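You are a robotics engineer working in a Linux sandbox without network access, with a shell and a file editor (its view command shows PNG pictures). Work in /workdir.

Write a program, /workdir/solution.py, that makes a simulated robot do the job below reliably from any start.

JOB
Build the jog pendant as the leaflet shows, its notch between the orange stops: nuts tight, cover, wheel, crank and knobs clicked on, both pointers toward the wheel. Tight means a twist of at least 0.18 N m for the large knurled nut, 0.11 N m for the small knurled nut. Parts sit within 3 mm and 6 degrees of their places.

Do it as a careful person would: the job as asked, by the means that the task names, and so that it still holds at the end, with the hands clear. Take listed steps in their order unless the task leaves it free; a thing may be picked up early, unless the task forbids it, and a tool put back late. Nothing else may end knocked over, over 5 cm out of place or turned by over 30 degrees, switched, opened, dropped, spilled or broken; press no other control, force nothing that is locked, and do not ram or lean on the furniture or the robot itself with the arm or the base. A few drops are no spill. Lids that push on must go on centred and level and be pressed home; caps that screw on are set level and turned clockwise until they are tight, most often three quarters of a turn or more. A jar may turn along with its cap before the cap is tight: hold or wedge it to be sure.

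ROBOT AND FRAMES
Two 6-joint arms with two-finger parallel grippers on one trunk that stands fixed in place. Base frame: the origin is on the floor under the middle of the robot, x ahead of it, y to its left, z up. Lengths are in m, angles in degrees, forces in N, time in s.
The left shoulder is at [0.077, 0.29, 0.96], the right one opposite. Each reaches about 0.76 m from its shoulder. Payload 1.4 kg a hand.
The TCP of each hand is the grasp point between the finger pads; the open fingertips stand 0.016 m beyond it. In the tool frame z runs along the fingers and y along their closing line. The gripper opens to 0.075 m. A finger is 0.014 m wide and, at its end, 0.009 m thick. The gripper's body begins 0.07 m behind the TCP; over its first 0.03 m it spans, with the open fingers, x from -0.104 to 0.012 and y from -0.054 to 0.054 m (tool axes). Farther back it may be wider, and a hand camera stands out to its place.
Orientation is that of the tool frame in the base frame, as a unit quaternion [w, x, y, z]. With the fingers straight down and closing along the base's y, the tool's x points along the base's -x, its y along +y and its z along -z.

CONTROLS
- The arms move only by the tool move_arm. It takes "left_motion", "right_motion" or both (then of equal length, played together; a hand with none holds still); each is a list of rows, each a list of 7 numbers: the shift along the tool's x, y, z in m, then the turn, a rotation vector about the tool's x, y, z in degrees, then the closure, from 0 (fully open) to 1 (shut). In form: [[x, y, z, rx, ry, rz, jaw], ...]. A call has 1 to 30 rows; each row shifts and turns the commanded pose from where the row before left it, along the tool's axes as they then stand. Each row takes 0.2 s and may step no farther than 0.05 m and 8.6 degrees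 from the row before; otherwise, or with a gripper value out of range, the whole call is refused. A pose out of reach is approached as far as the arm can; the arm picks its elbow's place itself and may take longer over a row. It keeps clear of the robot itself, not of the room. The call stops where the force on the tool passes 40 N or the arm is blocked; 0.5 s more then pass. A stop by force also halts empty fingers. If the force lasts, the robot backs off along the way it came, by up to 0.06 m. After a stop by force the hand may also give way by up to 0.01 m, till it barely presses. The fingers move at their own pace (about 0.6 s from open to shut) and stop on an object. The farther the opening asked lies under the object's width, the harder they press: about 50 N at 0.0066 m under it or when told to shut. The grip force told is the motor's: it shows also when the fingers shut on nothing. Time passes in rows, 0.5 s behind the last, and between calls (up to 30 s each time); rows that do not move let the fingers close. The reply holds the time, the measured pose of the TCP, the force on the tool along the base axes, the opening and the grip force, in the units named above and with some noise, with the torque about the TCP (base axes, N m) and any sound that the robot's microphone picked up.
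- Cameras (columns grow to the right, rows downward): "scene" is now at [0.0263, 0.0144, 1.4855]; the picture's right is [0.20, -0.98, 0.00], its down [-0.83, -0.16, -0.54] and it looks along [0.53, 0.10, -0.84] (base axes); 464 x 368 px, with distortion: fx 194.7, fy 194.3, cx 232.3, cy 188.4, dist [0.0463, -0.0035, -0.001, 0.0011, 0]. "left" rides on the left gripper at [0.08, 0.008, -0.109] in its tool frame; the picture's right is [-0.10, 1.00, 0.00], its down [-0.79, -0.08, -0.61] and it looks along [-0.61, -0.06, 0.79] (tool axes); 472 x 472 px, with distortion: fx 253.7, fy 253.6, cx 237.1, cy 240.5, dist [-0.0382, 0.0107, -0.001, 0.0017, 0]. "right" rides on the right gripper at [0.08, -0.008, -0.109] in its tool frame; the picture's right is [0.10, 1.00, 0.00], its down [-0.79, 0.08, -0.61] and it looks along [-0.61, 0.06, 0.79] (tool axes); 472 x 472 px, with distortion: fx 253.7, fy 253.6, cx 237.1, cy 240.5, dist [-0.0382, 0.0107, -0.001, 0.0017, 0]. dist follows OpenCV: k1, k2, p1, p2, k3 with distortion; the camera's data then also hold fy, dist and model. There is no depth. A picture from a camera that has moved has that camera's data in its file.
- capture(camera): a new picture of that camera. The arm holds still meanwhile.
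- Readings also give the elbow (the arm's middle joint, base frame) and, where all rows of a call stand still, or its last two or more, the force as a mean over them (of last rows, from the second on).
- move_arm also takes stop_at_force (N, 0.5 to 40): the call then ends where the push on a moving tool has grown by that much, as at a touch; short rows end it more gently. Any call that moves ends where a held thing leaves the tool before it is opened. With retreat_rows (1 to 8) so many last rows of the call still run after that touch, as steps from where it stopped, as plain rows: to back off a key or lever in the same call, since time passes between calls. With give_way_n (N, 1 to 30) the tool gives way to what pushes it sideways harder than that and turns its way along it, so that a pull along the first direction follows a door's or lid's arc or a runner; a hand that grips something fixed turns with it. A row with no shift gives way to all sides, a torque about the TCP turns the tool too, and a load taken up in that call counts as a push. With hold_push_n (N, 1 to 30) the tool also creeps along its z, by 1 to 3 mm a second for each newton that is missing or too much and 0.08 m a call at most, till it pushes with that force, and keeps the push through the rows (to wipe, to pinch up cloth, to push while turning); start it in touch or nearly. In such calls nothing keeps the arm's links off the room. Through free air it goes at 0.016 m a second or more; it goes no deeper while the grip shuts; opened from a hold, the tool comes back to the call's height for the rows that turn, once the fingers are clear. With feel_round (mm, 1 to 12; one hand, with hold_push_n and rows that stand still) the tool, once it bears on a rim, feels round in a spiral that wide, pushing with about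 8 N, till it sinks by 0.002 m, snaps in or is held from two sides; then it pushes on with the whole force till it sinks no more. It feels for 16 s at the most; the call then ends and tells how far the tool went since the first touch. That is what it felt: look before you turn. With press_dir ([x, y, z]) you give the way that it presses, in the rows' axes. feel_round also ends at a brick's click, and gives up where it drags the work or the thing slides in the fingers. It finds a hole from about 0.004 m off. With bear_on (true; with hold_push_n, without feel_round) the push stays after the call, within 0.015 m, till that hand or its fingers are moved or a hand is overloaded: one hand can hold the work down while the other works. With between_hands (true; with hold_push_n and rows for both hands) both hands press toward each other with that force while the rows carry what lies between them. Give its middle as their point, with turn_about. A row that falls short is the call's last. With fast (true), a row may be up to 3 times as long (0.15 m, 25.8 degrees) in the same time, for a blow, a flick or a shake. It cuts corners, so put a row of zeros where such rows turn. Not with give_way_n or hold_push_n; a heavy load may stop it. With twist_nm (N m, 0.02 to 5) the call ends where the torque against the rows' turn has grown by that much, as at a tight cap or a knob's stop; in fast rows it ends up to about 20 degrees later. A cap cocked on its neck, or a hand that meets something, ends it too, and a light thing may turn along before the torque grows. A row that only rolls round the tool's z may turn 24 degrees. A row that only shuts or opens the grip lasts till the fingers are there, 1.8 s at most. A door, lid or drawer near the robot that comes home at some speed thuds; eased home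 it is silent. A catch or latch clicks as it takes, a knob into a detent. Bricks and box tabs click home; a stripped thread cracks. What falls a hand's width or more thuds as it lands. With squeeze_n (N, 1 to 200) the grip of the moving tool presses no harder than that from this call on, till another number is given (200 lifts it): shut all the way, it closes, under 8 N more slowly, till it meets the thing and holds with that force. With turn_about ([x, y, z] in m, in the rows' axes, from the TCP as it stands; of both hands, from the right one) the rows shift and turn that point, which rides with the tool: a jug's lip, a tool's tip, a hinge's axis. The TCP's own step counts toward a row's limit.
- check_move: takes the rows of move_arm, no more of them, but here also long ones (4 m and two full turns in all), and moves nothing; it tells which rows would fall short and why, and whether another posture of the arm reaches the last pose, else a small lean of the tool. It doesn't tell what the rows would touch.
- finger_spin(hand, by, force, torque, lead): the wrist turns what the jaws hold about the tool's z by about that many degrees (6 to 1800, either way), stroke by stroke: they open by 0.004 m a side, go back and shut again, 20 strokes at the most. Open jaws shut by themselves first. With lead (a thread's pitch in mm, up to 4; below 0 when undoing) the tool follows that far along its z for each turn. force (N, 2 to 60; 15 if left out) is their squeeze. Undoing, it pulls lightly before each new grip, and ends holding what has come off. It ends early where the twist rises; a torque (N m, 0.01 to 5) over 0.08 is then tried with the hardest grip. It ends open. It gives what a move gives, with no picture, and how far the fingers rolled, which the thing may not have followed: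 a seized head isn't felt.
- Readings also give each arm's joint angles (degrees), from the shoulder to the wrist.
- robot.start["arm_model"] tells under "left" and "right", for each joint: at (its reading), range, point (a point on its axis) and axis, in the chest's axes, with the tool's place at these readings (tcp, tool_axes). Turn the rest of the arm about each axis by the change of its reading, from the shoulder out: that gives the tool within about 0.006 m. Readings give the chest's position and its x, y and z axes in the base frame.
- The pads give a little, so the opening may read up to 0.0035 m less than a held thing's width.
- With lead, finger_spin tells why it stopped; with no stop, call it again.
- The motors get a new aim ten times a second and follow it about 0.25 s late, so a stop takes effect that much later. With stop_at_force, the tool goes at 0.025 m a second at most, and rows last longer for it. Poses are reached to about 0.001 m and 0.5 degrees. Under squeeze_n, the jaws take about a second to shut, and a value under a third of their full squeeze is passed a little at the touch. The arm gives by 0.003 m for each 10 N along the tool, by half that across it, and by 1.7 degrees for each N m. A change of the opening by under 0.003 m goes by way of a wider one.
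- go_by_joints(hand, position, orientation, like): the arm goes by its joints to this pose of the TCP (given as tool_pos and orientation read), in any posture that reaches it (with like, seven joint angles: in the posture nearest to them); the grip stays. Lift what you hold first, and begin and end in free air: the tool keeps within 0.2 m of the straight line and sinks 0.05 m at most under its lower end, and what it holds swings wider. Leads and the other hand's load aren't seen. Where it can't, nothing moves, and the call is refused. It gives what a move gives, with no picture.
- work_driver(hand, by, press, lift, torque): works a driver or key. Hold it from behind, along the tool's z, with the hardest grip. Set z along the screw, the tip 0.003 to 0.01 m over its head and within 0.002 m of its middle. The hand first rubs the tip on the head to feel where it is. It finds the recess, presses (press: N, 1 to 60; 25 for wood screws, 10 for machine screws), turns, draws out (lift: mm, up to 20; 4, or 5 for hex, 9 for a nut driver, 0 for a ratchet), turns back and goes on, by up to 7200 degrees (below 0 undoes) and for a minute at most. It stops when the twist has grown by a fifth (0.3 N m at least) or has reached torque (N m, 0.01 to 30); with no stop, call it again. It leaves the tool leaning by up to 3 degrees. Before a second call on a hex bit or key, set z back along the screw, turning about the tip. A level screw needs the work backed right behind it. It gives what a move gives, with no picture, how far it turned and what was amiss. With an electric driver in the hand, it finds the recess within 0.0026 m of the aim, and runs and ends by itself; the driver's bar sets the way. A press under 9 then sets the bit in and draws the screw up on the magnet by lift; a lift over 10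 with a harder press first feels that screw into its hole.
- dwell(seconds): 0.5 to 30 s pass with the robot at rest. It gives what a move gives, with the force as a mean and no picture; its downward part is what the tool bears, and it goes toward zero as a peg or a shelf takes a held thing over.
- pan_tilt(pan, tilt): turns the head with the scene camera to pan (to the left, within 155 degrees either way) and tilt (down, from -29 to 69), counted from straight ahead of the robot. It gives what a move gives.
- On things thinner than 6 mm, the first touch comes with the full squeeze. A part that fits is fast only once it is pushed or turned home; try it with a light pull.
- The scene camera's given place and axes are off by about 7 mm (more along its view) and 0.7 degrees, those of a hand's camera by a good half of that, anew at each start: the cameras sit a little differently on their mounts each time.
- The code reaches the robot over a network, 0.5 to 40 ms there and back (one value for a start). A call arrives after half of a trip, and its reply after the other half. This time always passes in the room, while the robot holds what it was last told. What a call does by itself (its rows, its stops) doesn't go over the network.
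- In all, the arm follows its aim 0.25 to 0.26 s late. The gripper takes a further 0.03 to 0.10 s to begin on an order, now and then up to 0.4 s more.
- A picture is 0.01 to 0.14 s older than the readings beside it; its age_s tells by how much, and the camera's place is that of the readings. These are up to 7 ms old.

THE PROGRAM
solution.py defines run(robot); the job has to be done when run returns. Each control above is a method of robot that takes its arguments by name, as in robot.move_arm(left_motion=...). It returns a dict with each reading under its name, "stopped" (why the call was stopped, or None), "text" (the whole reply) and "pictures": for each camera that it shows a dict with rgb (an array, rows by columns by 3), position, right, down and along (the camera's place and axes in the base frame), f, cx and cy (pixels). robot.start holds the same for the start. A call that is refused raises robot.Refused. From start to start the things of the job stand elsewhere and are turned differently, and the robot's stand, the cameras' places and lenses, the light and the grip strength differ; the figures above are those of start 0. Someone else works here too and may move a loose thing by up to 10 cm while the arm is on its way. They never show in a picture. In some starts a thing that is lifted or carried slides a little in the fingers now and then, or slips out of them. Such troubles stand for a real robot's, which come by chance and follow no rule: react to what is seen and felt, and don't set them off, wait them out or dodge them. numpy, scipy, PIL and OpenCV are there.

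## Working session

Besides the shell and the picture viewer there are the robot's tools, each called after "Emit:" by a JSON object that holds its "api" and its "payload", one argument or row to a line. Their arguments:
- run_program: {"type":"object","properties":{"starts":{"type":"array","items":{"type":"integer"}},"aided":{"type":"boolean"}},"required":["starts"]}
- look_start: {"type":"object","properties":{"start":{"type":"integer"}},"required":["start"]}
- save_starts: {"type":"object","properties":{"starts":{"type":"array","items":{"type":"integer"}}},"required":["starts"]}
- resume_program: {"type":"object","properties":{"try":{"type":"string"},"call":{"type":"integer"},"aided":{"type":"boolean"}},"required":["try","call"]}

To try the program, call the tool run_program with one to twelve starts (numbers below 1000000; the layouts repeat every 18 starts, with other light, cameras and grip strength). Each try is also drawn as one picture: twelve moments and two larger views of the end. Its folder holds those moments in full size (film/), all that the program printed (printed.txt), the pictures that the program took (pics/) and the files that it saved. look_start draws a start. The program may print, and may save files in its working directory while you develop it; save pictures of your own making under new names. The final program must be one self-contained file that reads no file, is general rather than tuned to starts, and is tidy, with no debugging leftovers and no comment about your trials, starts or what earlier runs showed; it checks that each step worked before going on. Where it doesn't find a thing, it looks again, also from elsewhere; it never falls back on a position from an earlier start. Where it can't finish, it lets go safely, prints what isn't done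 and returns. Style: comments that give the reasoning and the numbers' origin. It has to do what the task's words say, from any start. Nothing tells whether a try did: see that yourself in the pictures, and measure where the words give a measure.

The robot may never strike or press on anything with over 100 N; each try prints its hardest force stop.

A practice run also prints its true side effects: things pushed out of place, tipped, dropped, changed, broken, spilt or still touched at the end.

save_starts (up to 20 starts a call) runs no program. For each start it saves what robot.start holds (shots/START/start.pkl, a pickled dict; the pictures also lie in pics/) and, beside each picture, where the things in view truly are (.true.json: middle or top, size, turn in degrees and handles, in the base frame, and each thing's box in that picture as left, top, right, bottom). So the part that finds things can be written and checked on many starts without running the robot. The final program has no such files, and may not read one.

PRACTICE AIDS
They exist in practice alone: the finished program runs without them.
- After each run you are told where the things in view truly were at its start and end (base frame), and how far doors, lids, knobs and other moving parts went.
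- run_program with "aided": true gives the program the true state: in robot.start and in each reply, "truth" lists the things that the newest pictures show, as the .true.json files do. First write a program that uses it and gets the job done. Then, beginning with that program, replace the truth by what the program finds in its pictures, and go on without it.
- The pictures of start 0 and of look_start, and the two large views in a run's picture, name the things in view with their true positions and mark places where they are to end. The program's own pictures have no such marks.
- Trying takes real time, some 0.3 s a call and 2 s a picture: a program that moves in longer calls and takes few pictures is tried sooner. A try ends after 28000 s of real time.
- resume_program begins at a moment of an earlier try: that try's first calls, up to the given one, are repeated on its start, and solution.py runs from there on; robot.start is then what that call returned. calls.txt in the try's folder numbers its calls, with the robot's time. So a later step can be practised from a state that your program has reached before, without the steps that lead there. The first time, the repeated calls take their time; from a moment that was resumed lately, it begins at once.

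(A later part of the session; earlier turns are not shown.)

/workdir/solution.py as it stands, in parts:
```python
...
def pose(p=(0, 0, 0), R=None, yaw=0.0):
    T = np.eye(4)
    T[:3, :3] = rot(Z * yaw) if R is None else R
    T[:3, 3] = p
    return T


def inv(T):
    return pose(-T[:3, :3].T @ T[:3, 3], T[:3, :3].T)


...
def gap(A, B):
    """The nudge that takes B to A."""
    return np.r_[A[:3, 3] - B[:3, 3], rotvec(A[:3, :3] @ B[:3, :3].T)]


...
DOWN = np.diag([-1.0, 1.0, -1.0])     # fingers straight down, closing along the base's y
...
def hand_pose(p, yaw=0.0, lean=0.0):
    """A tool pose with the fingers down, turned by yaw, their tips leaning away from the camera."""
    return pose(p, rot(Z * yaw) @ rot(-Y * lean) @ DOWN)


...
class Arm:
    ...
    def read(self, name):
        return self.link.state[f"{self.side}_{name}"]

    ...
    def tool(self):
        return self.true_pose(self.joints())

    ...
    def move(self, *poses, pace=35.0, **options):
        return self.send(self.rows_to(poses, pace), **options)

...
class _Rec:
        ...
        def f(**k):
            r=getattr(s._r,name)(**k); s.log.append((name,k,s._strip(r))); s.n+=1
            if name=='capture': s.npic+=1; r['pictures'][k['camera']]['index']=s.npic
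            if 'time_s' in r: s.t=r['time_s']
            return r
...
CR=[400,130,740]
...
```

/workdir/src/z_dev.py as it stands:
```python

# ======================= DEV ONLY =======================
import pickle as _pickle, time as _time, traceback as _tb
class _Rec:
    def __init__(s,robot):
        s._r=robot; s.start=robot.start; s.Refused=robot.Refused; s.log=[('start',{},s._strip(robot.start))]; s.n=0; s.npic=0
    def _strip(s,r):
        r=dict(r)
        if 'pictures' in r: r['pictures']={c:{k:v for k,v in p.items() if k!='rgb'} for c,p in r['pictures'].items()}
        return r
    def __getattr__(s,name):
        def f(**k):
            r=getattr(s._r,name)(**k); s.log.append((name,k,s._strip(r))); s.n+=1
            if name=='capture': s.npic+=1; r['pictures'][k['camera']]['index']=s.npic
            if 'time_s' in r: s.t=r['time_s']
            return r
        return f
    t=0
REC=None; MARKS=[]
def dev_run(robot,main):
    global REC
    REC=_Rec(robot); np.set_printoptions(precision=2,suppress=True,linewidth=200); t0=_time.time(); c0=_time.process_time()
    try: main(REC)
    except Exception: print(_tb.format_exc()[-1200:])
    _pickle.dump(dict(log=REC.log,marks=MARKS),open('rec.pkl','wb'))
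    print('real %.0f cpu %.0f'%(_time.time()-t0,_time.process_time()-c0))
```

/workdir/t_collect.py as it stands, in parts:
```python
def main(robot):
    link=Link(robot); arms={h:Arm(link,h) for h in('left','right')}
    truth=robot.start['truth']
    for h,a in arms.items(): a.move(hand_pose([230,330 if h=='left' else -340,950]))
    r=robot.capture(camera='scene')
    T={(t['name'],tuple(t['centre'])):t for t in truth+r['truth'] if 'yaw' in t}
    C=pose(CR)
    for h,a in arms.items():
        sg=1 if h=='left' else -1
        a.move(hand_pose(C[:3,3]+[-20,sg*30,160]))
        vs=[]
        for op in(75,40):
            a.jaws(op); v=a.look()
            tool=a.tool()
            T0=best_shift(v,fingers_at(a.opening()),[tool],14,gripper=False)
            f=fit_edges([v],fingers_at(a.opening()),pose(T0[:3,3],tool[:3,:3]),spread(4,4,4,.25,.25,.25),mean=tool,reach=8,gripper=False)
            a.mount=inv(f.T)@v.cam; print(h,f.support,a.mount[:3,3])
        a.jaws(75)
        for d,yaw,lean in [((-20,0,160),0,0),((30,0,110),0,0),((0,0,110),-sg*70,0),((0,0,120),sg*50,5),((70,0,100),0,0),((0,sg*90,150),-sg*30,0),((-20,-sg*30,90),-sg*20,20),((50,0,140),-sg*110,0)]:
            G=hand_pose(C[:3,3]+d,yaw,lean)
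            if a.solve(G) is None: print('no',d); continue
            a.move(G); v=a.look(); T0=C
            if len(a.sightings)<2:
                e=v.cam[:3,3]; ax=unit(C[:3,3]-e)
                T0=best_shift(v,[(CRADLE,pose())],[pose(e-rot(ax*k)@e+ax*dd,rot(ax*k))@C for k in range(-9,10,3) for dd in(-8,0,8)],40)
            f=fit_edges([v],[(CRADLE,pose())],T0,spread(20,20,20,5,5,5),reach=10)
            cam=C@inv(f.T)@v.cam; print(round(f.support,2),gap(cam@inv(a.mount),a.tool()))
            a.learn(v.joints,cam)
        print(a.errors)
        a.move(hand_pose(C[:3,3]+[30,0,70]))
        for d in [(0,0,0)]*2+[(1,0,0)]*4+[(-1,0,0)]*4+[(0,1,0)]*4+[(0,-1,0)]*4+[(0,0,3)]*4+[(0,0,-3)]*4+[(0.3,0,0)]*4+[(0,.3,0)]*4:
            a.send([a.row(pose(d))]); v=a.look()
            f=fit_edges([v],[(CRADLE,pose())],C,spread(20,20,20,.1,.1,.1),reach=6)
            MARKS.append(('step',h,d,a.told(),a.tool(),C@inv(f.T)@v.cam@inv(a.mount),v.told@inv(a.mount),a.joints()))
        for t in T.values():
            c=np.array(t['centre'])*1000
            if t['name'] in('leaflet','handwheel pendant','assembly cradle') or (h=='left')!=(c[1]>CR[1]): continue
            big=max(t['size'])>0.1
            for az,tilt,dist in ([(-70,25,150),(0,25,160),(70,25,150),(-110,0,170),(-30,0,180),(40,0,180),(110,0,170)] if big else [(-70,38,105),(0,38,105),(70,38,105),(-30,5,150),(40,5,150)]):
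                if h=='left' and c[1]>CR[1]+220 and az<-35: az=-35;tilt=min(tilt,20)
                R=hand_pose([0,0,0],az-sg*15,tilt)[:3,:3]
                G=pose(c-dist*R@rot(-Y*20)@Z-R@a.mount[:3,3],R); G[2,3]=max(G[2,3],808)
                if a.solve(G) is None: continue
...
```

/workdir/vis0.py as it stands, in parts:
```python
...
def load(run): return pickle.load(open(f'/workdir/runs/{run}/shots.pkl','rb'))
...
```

Emit:
{"api": "run_program", "payload": {
  "starts": [5],
  "aided": true
}}

```text
start 5: the program ran to its end; ended at 196 s after 167 calls; force stops 0; side effects: none; picture: runs/009_start5/film.png
truly, at the start (base frame, m): back shell middle [0.39, 0.247, 0.749], turned -100.0 degrees; circuit board middle [0.395, 0.4, 0.762], turned -133.0 degrees; round encoder middle [0.526, 0.483, 0.763], turned -7.0 degrees; rotary switch middle [0.524, 0.233, 0.76], turned 132.0 degrees; cable gland middle [0.547, 0.351, 0.747], turned -97.0 degrees; scale ring middle [0.563, -0.16, 0.743], turned -112.0 degrees; front cover middle [0.402, 0.019, 0.746], turned -88.0 degrees; large knurled nut middle [0.407, -0.092, 0.744], turned 103.0 degrees; hand wheel middle [0.48, -0.075, 0.747], turned 59.0 degrees; crank handle middle [0.528, 0.12, 0.753], turned 140.0 degrees; small knurled nut middle [0.405, -0.193, 0.744], turned -79.0 degrees; small knurled nut middle [0.481, -0.217, 0.744], turned 121.0 degrees; selector knob middle [0.513, 0.038, 0.748], turned -102.0 degrees; selector knob middle [0.576, 0.048, 0.748], turned -90.0 degrees; handwheel pendant middle [0.41, -0.618, 1.022], turned -94.0 degrees; assembly cradle middle [0.4, 0.13, 0.752], turned -90.0 degrees
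truly, at the end (base frame, m): back shell middle [0.39, 0.247, 0.749], turned -100.0 degrees; circuit board middle [0.395, 0.4, 0.762], turned -133.0 degrees; round encoder middle [0.528, 0.48, 0.763], turned -7.0 degrees; rotary switch middle [0.549, 0.421, 0.76], turned 86.0 degrees; rotary switch middle [0.524, 0.233, 0.76], turned 132.0 degrees; cable gland middle [0.547, 0.351, 0.747], turned -97.0 degrees; scale ring middle [0.563, -0.16, 0.743], turned -112.0 degrees; front cover middle [0.402, 0.019, 0.746], turned -88.0 degrees; large knurled nut middle [0.407, -0.092, 0.744], turned 103.0 degrees; hand wheel middle [0.48, -0.075, 0.747], turned 59.0 degrees; crank handle middle [0.528, 0.12, 0.753], turned 140.0 degrees; small knurled nut middle [0.405, -0.193, 0.744], turned -79.0 degrees; small knurled nut middle [0.481, -0.217, 0.744], turned 121.0 degrees; selector knob middle [0.513, 0.038, 0.748], turned -102.0 degrees; selector knob middle [0.576, 0.048, 0.748], turned -90.0 degrees; board rest middle [0.354, 0.348, 0.748], turned -82.0 degrees
left 0.7480587638390016 [  77.1     8.25 -104.13]
left 0.7597459808576744 [  77.52    8.04 -104.6 ]
0.7 [ 0.48 -1.68  2.87 -1.36  0.49  7.49]
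0.69 [-1.01 -1.83 -0.65  0.12 -0.18 -0.18]
0.6 [-0.92  2.56 -1.03 -0.5  -0.38  0.29]
0.68 [-1.92 -0.43 -0.03 -0.5   0.21 -0.2 ]
0.69 [ 0.35  0.37 -0.3   0.7   0.2   0.13]
0.66 [ 0.23  1.02 -1.09 -0.58 -0.51  0.13]
0.65 [-0.92  1.66 -0.34  0.23  0.06 -0.09]
0.68 [-1.95 -2.5   1.67  0.35 -1.15 -0.03]
[ 0.06 -0.25  1.05 -1.29 -1.43  7.49  0.71  8.52  4.54]
Traceback (most recent call last):
  File "solution.py", line 597, in dev_run
    try: main(REC)
         ~~~~^^^^^
  File "solution.py", line 611, in main
    a.move(hand_pose(C[:3,3]+[-20,sg*30,160]))
    ~~~~~~^^^^^^^^^^^^^^^^^^^^^^^^^^^^^^^^^^^^
  File "solution.py", line 550, in move
    return self.send(self.rows_to(poses, pace), **options)
                     ~~~~~~~~~~~~^^^^^^^^^^^^^
  File "solution.py", line 536, in rows_to
    raise Trouble(f"the {self.side} arm cannot reach {np.round(goal[:3, 3])}")
<run_path>.Trouble: the right arm cannot reach [380. 100. 900.]

real 126 cpu 5
```

```bash
cd /workdir; cat > rec.py <<'EOF'
import pickle,glob,json,cv2,numpy as np
np.set_printoptions(precision=2,suppress=True,linewidth=200)
def load_rec(run):
    R=pickle.load(open(f'/workdir/runs/{run}/rec.pkl','rb'))
    files=sorted([f for f in glob.glob(f'/workdir/runs/{run}/pics/*.png') if not f.split('/')[-1].startswith('000_')],key=lambda f:int(f.split('/')[-1].split('_')[0]))
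    caps=[l for l in R['log'] if l[0]=='capture']
    files=files[len(files)-len(caps):]
    def pic(i):
        l=caps[i-1]; p=dict(l[2]['pictures'][l[1]['camera']]); p['rgb']=cv2.imread(files[i-1])[...,::-1].copy(); p['index']=i; return p
    R['pic']=pic; R['caps']=caps; R['files']=files
    return R
EOF
python3 - <<'EOF'
from rec import *
from solution import *
R=load_rec('009_start5'); print(len(R['files']),len(R['caps']))
S=[m for m in R['marks'] if m[0]=='step']
cmd=np.zeros(3); m0=S[0]
for m in S:
    cmd+=DOWN@m[2]
    print(cmd,'told',(m[3]-m0[3])[:3,3],'fk',(m[4]-m0[4])[:3,3],'pic',(m[6]-m0[6])[:3,3],'PnP',(m[5]-m0[5])[:3,3])
EOF
```

```text
81 81
[0. 0. 0.] told [0. 0. 0.] fk [0. 0. 0.] pic [0. 0. 0.] PnP [0. 0. 0.]
[0. 0. 0.] told [0.1 0.  0. ] fk [0. 0. 0.] pic [ 0.01 -0.01  0.01] PnP [0.03 0.03 0.04]
[-1.  0.  0.] told [0.1 0.  0. ] fk [0. 0. 0.] pic [ 0.02 -0.    0.01] PnP [0.08 0.05 0.08]
[-2.  0.  0.] told [ 1.2 -0.7  0.2] fk [-0.45  0.82  0.15] pic [ 0.55 -0.57  0.55] PnP [0.02 0.65 0.79]
[-3.  0.  0.] told [-1.5 -1.6  0.6] fk [-1.67  0.5   1.03] pic [-0.64  1.16  0.29] PnP [-1.9   1.43  0.81]
[-4.  0.  0.] told [-1.2  0.5 -1.1] fk [-2.1   0.69  0.96] pic [-2.59  1.77  1.04] PnP [-2.66  1.65  0.64]
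[-3.  0.  0.] told [-1.   0.7 -1.4] fk [-1.93  1.39  0.55] pic [-2.27  1.95  0.62] PnP [-2.41  1.62  0.43]
[-2.  0.  0.] told [-1.   0.7 -1.4] fk [-1.93  1.39  0.55] pic [-2.27  1.95  0.62] PnP [-2.41  1.62  0.42]
[-1.  0.  0.] told [-0.7 -1.4 -0.2] fk [-1.14  0.27  1.36] pic [-1.47 -0.04  1.44] PnP [-0.54  0.84  1.67]
[0. 0. 0.] told [ 1.7 -1.8  2.3] fk [ 0.28 -1.21  2.79] pic [ 0.95 -0.76  1.13] PnP [0.68 0.49 2.74]
[0. 1. 0.] told [ 2.6  0.  -0.1] fk [1.78 1.41 2.31] pic [2.4  1.5  1.77] PnP [1.52 1.7  2.6 ]
[0. 2. 0.] told [1.8 3.1 0.9] fk [1.04 3.36 0.81] pic [ 1.47  2.72 -0.11] PnP [0.46 3.39 1.12]
[0. 3. 0.] told [ 1.1  2.2 -0.3] fk [1.35 4.16 0.81] pic [ 1.96  4.89 -0.51] PnP [0.67 4.3  0.88]
[0. 4. 0.] told [ 1.6  4.9 -1.4] fk [1.51 4.94 0.4 ] pic [ 1.11  5.31 -0.05] PnP [0.73 5.18 0.63]
[0. 3. 0.] told [ 1.5  4.9 -1.4] fk [1.12 5.11 0.47] pic [ 1.06  5.34 -0.1 ] PnP [0.84 5.16 0.63]
[0. 2. 0.] told [ 0.8  2.2 -0.1] fk [0.51 3.74 0.47] pic [0.92 2.04 0.51] PnP [0.91 5.08 0.69]
[0. 1. 0.] told [2.1 1.9 0.2] fk [1.17 2.53 0.88] pic [2.09 1.73 0.89] PnP [2.14 4.43 1.55]
[0. 0. 0.] told [2.1 1.5 0.2] fk [1.41 2.43 1.56] pic [2.05 1.34 0.83] PnP [1.95 4.2  1.57]
[ 0.  0. -3.] told [ 2.3  0.2 -0.3] fk [1.38 1.59 0.06] pic [ 1.33  1.22 -1.11] PnP [2.1  3.6  0.63]
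[ 0.  0. -6.] told [ 2.5 -0.9 -5.9] fk [ 1.36  0.74 -5.81] pic [ 1.64  0.43 -6.62] PnP [ 1.89  3.2  -5.45]
[ 0.  0. -9.] told [  0.5   0.3 -12.3] fk [ -0.13   1.31 -10.76] pic [  1.17   0.97 -11.23] PnP [  0.32   2.7  -10.6 ]
[  0.   0. -12.] told [  1.   -0.5 -13.4] fk [  0.12   0.42 -12.46] pic [  0.5    0.07 -12.97] PnP [  0.32   2.71 -12.13]
[ 0.  0. -9.] told [  0.   -1.1 -11.8] fk [ -0.78   0.81 -10.56] pic [ -0.59  -0.09 -10.15] PnP [ -0.11   2.4  -10.28]
[ 0.  0. -6.] told [-1.  -0.2 -9.2] fk [-1.19  0.99 -8.45] pic [-0.94  0.7  -9.74] PnP [-0.6   2.61 -8.88]
[ 0.  0. -3.] told [ 0.3  0.  -4.4] fk [ 0.4   1.08 -2.87] pic [ 0.96 -0.17 -3.99] PnP [ 0.83  2.02 -3.02]
[0. 0. 0.] told [-0.1 -0.5 -1.7] fk [ 0.19  1.17 -0.05] pic [0.45 2.16 0.11] PnP [ 0.64  2.06 -0.42]
[-0.3  0.   0. ] told [-0.2 -0.9 -2. ] fk [ 0.47  1.05 -0.4 ] pic [ 0.46  1.91 -0.17] PnP [ 0.66  2.05 -0.36]
[-0.6  0.   0. ] told [-0.1 -0.9 -2. ] fk [ 0.47  1.05 -0.4 ] pic [ 0.48  1.91 -0.06] PnP [ 0.69  2.05 -0.35]
[-0.9  0.   0. ] told [-0.1 -0.9 -1.9] fk [ 0.47  1.05 -0.4 ] pic [ 0.48  1.81 -0.06] PnP [ 0.71  2.03 -0.31]
[-1.2  0.   0. ] told [ 0.9 -1.3 -0.6] fk [0.5  0.25 0.55] pic [0.38 0.66 1.21] PnP [1.1  1.84 0.76]
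[-1.2  0.3  0. ] told [ 0.9 -1.1 -0.6] fk [0.5  0.25 0.55] pic [0.38 0.79 1.2 ] PnP [1.08 1.84 0.8 ]
[-1.2  0.6  0. ] told [ 0.9 -1.1 -0.6] fk [0.5  0.25 0.55] pic [0.38 0.79 1.2 ] PnP [1.05 1.84 0.84]
[-1.2  0.9  0. ] told [ 0.9 -1.1 -0.6] fk [0.5  0.25 0.55] pic [0.38 0.79 1.2 ] PnP [1.04 1.83 0.83]
[-1.2  1.2  0. ] told [ 0.9 -1.1 -0.6] fk [0.5  0.25 0.55] pic [0.38 0.79 1.2 ] PnP [1.03 1.83 0.85]
```

```bash
cd /workdir
python3 - <<'EOF'
s=open('t_collect.py').read()
a=s.index("        a.move(hand_pose(C[:3,3]+[30,0,70]))");b=s.index("        for t in T.values()")
s=s[:a]+s[b:]
s=s.replace("[-20,sg*30,160]","[-40,sg*50,150]").replace("(-20,0,160)","(-40,0,150)").replace("print(round(f.support,2),gap(cam@inv(a.mount),a.tool()))","pass").replace("print('no',d); ","").replace("808","815")
s=s.replace("    C=pose(CR)","    CR=[450,80 if robot.start['head pan, tilt'][0]>10 else 30,740]; C=pose(CR)").replace("[230,330 if","[230,300 if")
open('t_collect.py','w').write(s)
EOF
(cat src/[a-e]_*.py src/z_dev.py; cat t_collect.py) > solution.py; python3 -c "
import solution,pickle
print([pickle.load(open(f'shots/{s}/start.pkl','rb'))['head pan, tilt'] for s in (0,4)])"
```

```text
[[11.3, 57.6], [12.7, 50.3]]
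```

```bash
cd /workdir; sed -i "s/\[0\]>10 else/[1]>55 else/" solution.py t_collect.py
```

```text
(no output)
```

Emit:
{"api": "run_program", "payload": {
  "starts": [0,4],
  "aided": true
}}

```text
start 0: the program ran to its end; ended at 123 s after 76 calls; force stops 0; side effects: none; picture: runs/010_start0/film.png
truly, at the start (base frame, m): back shell middle [0.497, 0.197, 0.749], turned -94.0 degrees; circuit board middle [0.616, 0.274, 0.749], turned 23.0 degrees; round encoder middle [0.598, 0.035, 0.763], turned -24.0 degrees; rotary switch middle [0.663, 0.052, 0.76], turned -23.0 degrees; rotary switch middle [0.478, 0.364, 0.76], turned -60.0 degrees; cable gland middle [0.423, 0.379, 0.747], turned 69.0 degrees; scale ring middle [0.393, -0.11, 0.745], turned -97.0 degrees; front cover middle [0.448, -0.022, 0.746], turned -87.0 degrees; large knurled nut middle [0.429, -0.113, 0.748], turned 62.0 degrees; hand wheel middle [0.513, -0.101, 0.747], turned -82.0 degrees; small knurled nut middle [0.462, -0.16, 0.744], turned -20.0 degrees; small knurled nut middle [0.533, -0.179, 0.744], turned -121.0 degrees; selector knob middle [0.561, -0.014, 0.748], turned -85.0 degrees; selector knob middle [0.661, 0.006, 0.748], turned -90.0 degrees; assembly cradle middle [0.45, 0.08, 0.752], turned -90.0 degrees; handwheel pendant middle [0.46, -0.668, 1.022], turned -94.0 degrees
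truly, at the end (base frame, m): back shell middle [0.497, 0.197, 0.749], turned -94.0 degrees; circuit board middle [0.616, 0.274, 0.749], turned 23.0 degrees; round encoder middle [0.598, 0.035, 0.763], turned -24.0 degrees; rotary switch middle [0.663, 0.052, 0.76], turned -23.0 degrees; rotary switch middle [0.478, 0.364, 0.76], turned -60.0 degrees; cable gland middle [0.423, 0.379, 0.747], turned 69.0 degrees; scale ring middle [0.393, -0.11, 0.745], turned -97.0 degrees; front cover middle [0.448, -0.022, 0.746], turned -87.0 degrees; large knurled nut middle [0.429, -0.113, 0.748], turned 62.0 degrees; hand wheel middle [0.513, -0.101, 0.747], turned -82.0 degrees; small knurled nut middle [0.462, -0.16, 0.744], turned -20.0 degrees; small knurled nut middle [0.533, -0.179, 0.744], turned -121.0 degrees; selector knob middle [0.561, -0.014, 0.748], turned -85.0 degrees; crank block middle [0.38, -0.21, 0.747], turned -90.0 degrees; board rest middle [0.425, 0.29, 0.748], turned -90.0 degrees; ring peg middle [0.364, -0.137, 0.748], turned -77.0 degrees
left 0.7255771665728696 [  80.82    5.55 -111.03]
left 0.6884435797084687 [  80.7     5.57 -110.54]
[ 0.55 -0.22  0.44  2.25  0.38 -1.09 11.44  1.68 -0.51]
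Traceback (most recent call last):
  File "solution.py", line 597, in dev_run
    try: main(REC)
         ~~~~^^^^^
  File "solution.py", line 610, in main
    a.move(hand_pose(C[:3,3]+[-40,sg*50,150]))
    ~~~~~~^^^^^^^^^^^^^^^^^^^^^^^^^^^^^^^^^^^^
  File "solution.py", line 550, in move
    return self.send(self.rows_to(poses, pace), **options)
                     ~~~~~~~~~~~~^^^^^^^^^^^^^
  File "solution.py", line 536, in rows_to
    raise Trouble(f"the {self.side} arm cannot reach {np.round(goal[:3, 3])}")
<run_path>.Trouble: the right arm cannot reach [410.  30. 890.]

real 74 cpu 4

start 4: the program ran to its end; ended at 320 s after 189 calls; force stops 0; side effects: none; picture: runs/010_start4/film.png
truly, at the start (base frame, m): back shell middle [0.397, 0.166, 0.749], turned -87.0 degrees; circuit board middle [0.471, 0.305, 0.765], turned -85.0 degrees; round encoder middle [0.533, 0.126, 0.763], turned 172.0 degrees; rotary switch middle [0.586, 0.332, 0.76], turned -138.0 degrees; rotary switch middle [0.53, 0.202, 0.76], turned 98.0 degrees; cable gland middle [0.356, 0.392, 0.747], turned 84.0 degrees; scale ring middle [0.461, -0.18, 0.743], turned 37.0 degrees; front cover middle [0.444, -0.083, 0.746], turned 92.0 degrees; large knurled nut middle [0.5, -0.16, 0.744], turned -107.0 degrees; hand wheel middle [0.565, -0.211, 0.747], turned -87.0 degrees; crank handle middle [0.437, -0.297, 0.746], turned -114.0 degrees; small knurled nut middle [0.444, -0.278, 0.744], turned -86.0 degrees; small knurled nut middle [0.6, -0.267, 0.744], turned -123.0 degrees; selector knob middle [0.586, -0.013, 0.748], turned 83.0 degrees; assembly cradle middle [0.45, 0.03, 0.752], turned -90.0 degrees; board rest middle [0.464, 0.274, 0.748], turned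 -85.0 degrees
truly, at the end (base frame, m): back shell middle [0.397, 0.166, 0.749], turned -87.0 degrees; circuit board middle [0.471, 0.305, 0.765], turned -85.0 degrees; round encoder middle [0.533, 0.126, 0.763], turned 172.0 degrees; rotary switch middle [0.586, 0.332, 0.76], turned -138.0 degrees; rotary switch middle [0.53, 0.202, 0.76], turned 98.0 degrees; cable gland middle [0.356, 0.392, 0.747], turned 84.0 degrees; scale ring middle [0.461, -0.18, 0.743], turned 37.0 degrees; front cover middle [0.444, -0.083, 0.746], turned 92.0 degrees; large knurled nut middle [0.5, -0.16, 0.744], turned -107.0 degrees; hand wheel middle [0.565, -0.211, 0.747], turned -87.0 degrees; crank handle middle [0.437, -0.297, 0.746], turned -114.0 degrees; small knurled nut middle [0.444, -0.278, 0.744], turned -86.0 degrees; small knurled nut middle [0.6, -0.267, 0.744], turned -123.0 degrees; crank block middle [0.38, -0.26, 0.747], turned -90.0 degrees; ring peg middle [0.385, -0.175, 0.748], turned -90.0 degrees; board rest middle [0.464, 0.274, 0.748], turned -85.0 degrees
left 0.7712753492920492 [  77.58   10.06 -104.36]
left 0.7666451494905292 [  77.33    9.93 -104.12]
[-0.78 -0.12  1.2   0.14 -0.54 -0.14  2.07 -1.49  2.2 ]
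right 0.7417308444767575 [  73.74  -11.99 -105.31]
right 0.7393763284758951 [  73.79  -11.98 -104.74]
[-1.08  0.58  0.44  6.16 -1.24 -0.88 23.17 -2.14 -1.85]
real 190 cpu 9
```

```bash
cd /workdir; ls; ls src runs; wc -l src/*
```

```text
cradle_fit.pkl
leaf.py
lib0.py
m_cradle.py
m_cradle2.py
m_cradle3.py
m_cradle4.py
m_finger.py
mounts.pkl
mounts2.pkl
pics
rec.py
runs
sheet.py
shots
solution.py
src
start0
t_collect.py
v
vis0.py
runs:
002_start1
003_start0
004_start0
005_start0
006_start1
007_start0
007_start10
007_start5
008_start0
008_start10
008_start5
009_start5
010_start0
010_start4

src:
a_geom.py
b_shape.py
c_parts.py
d_view.py
e_arm.py
z_dev.py
   82 src/a_geom.py
  107 src/b_shape.py
   13 src/c_parts.py
  181 src/d_view.py
  191 src/e_arm.py
   26 src/z_dev.py
  600 total
```

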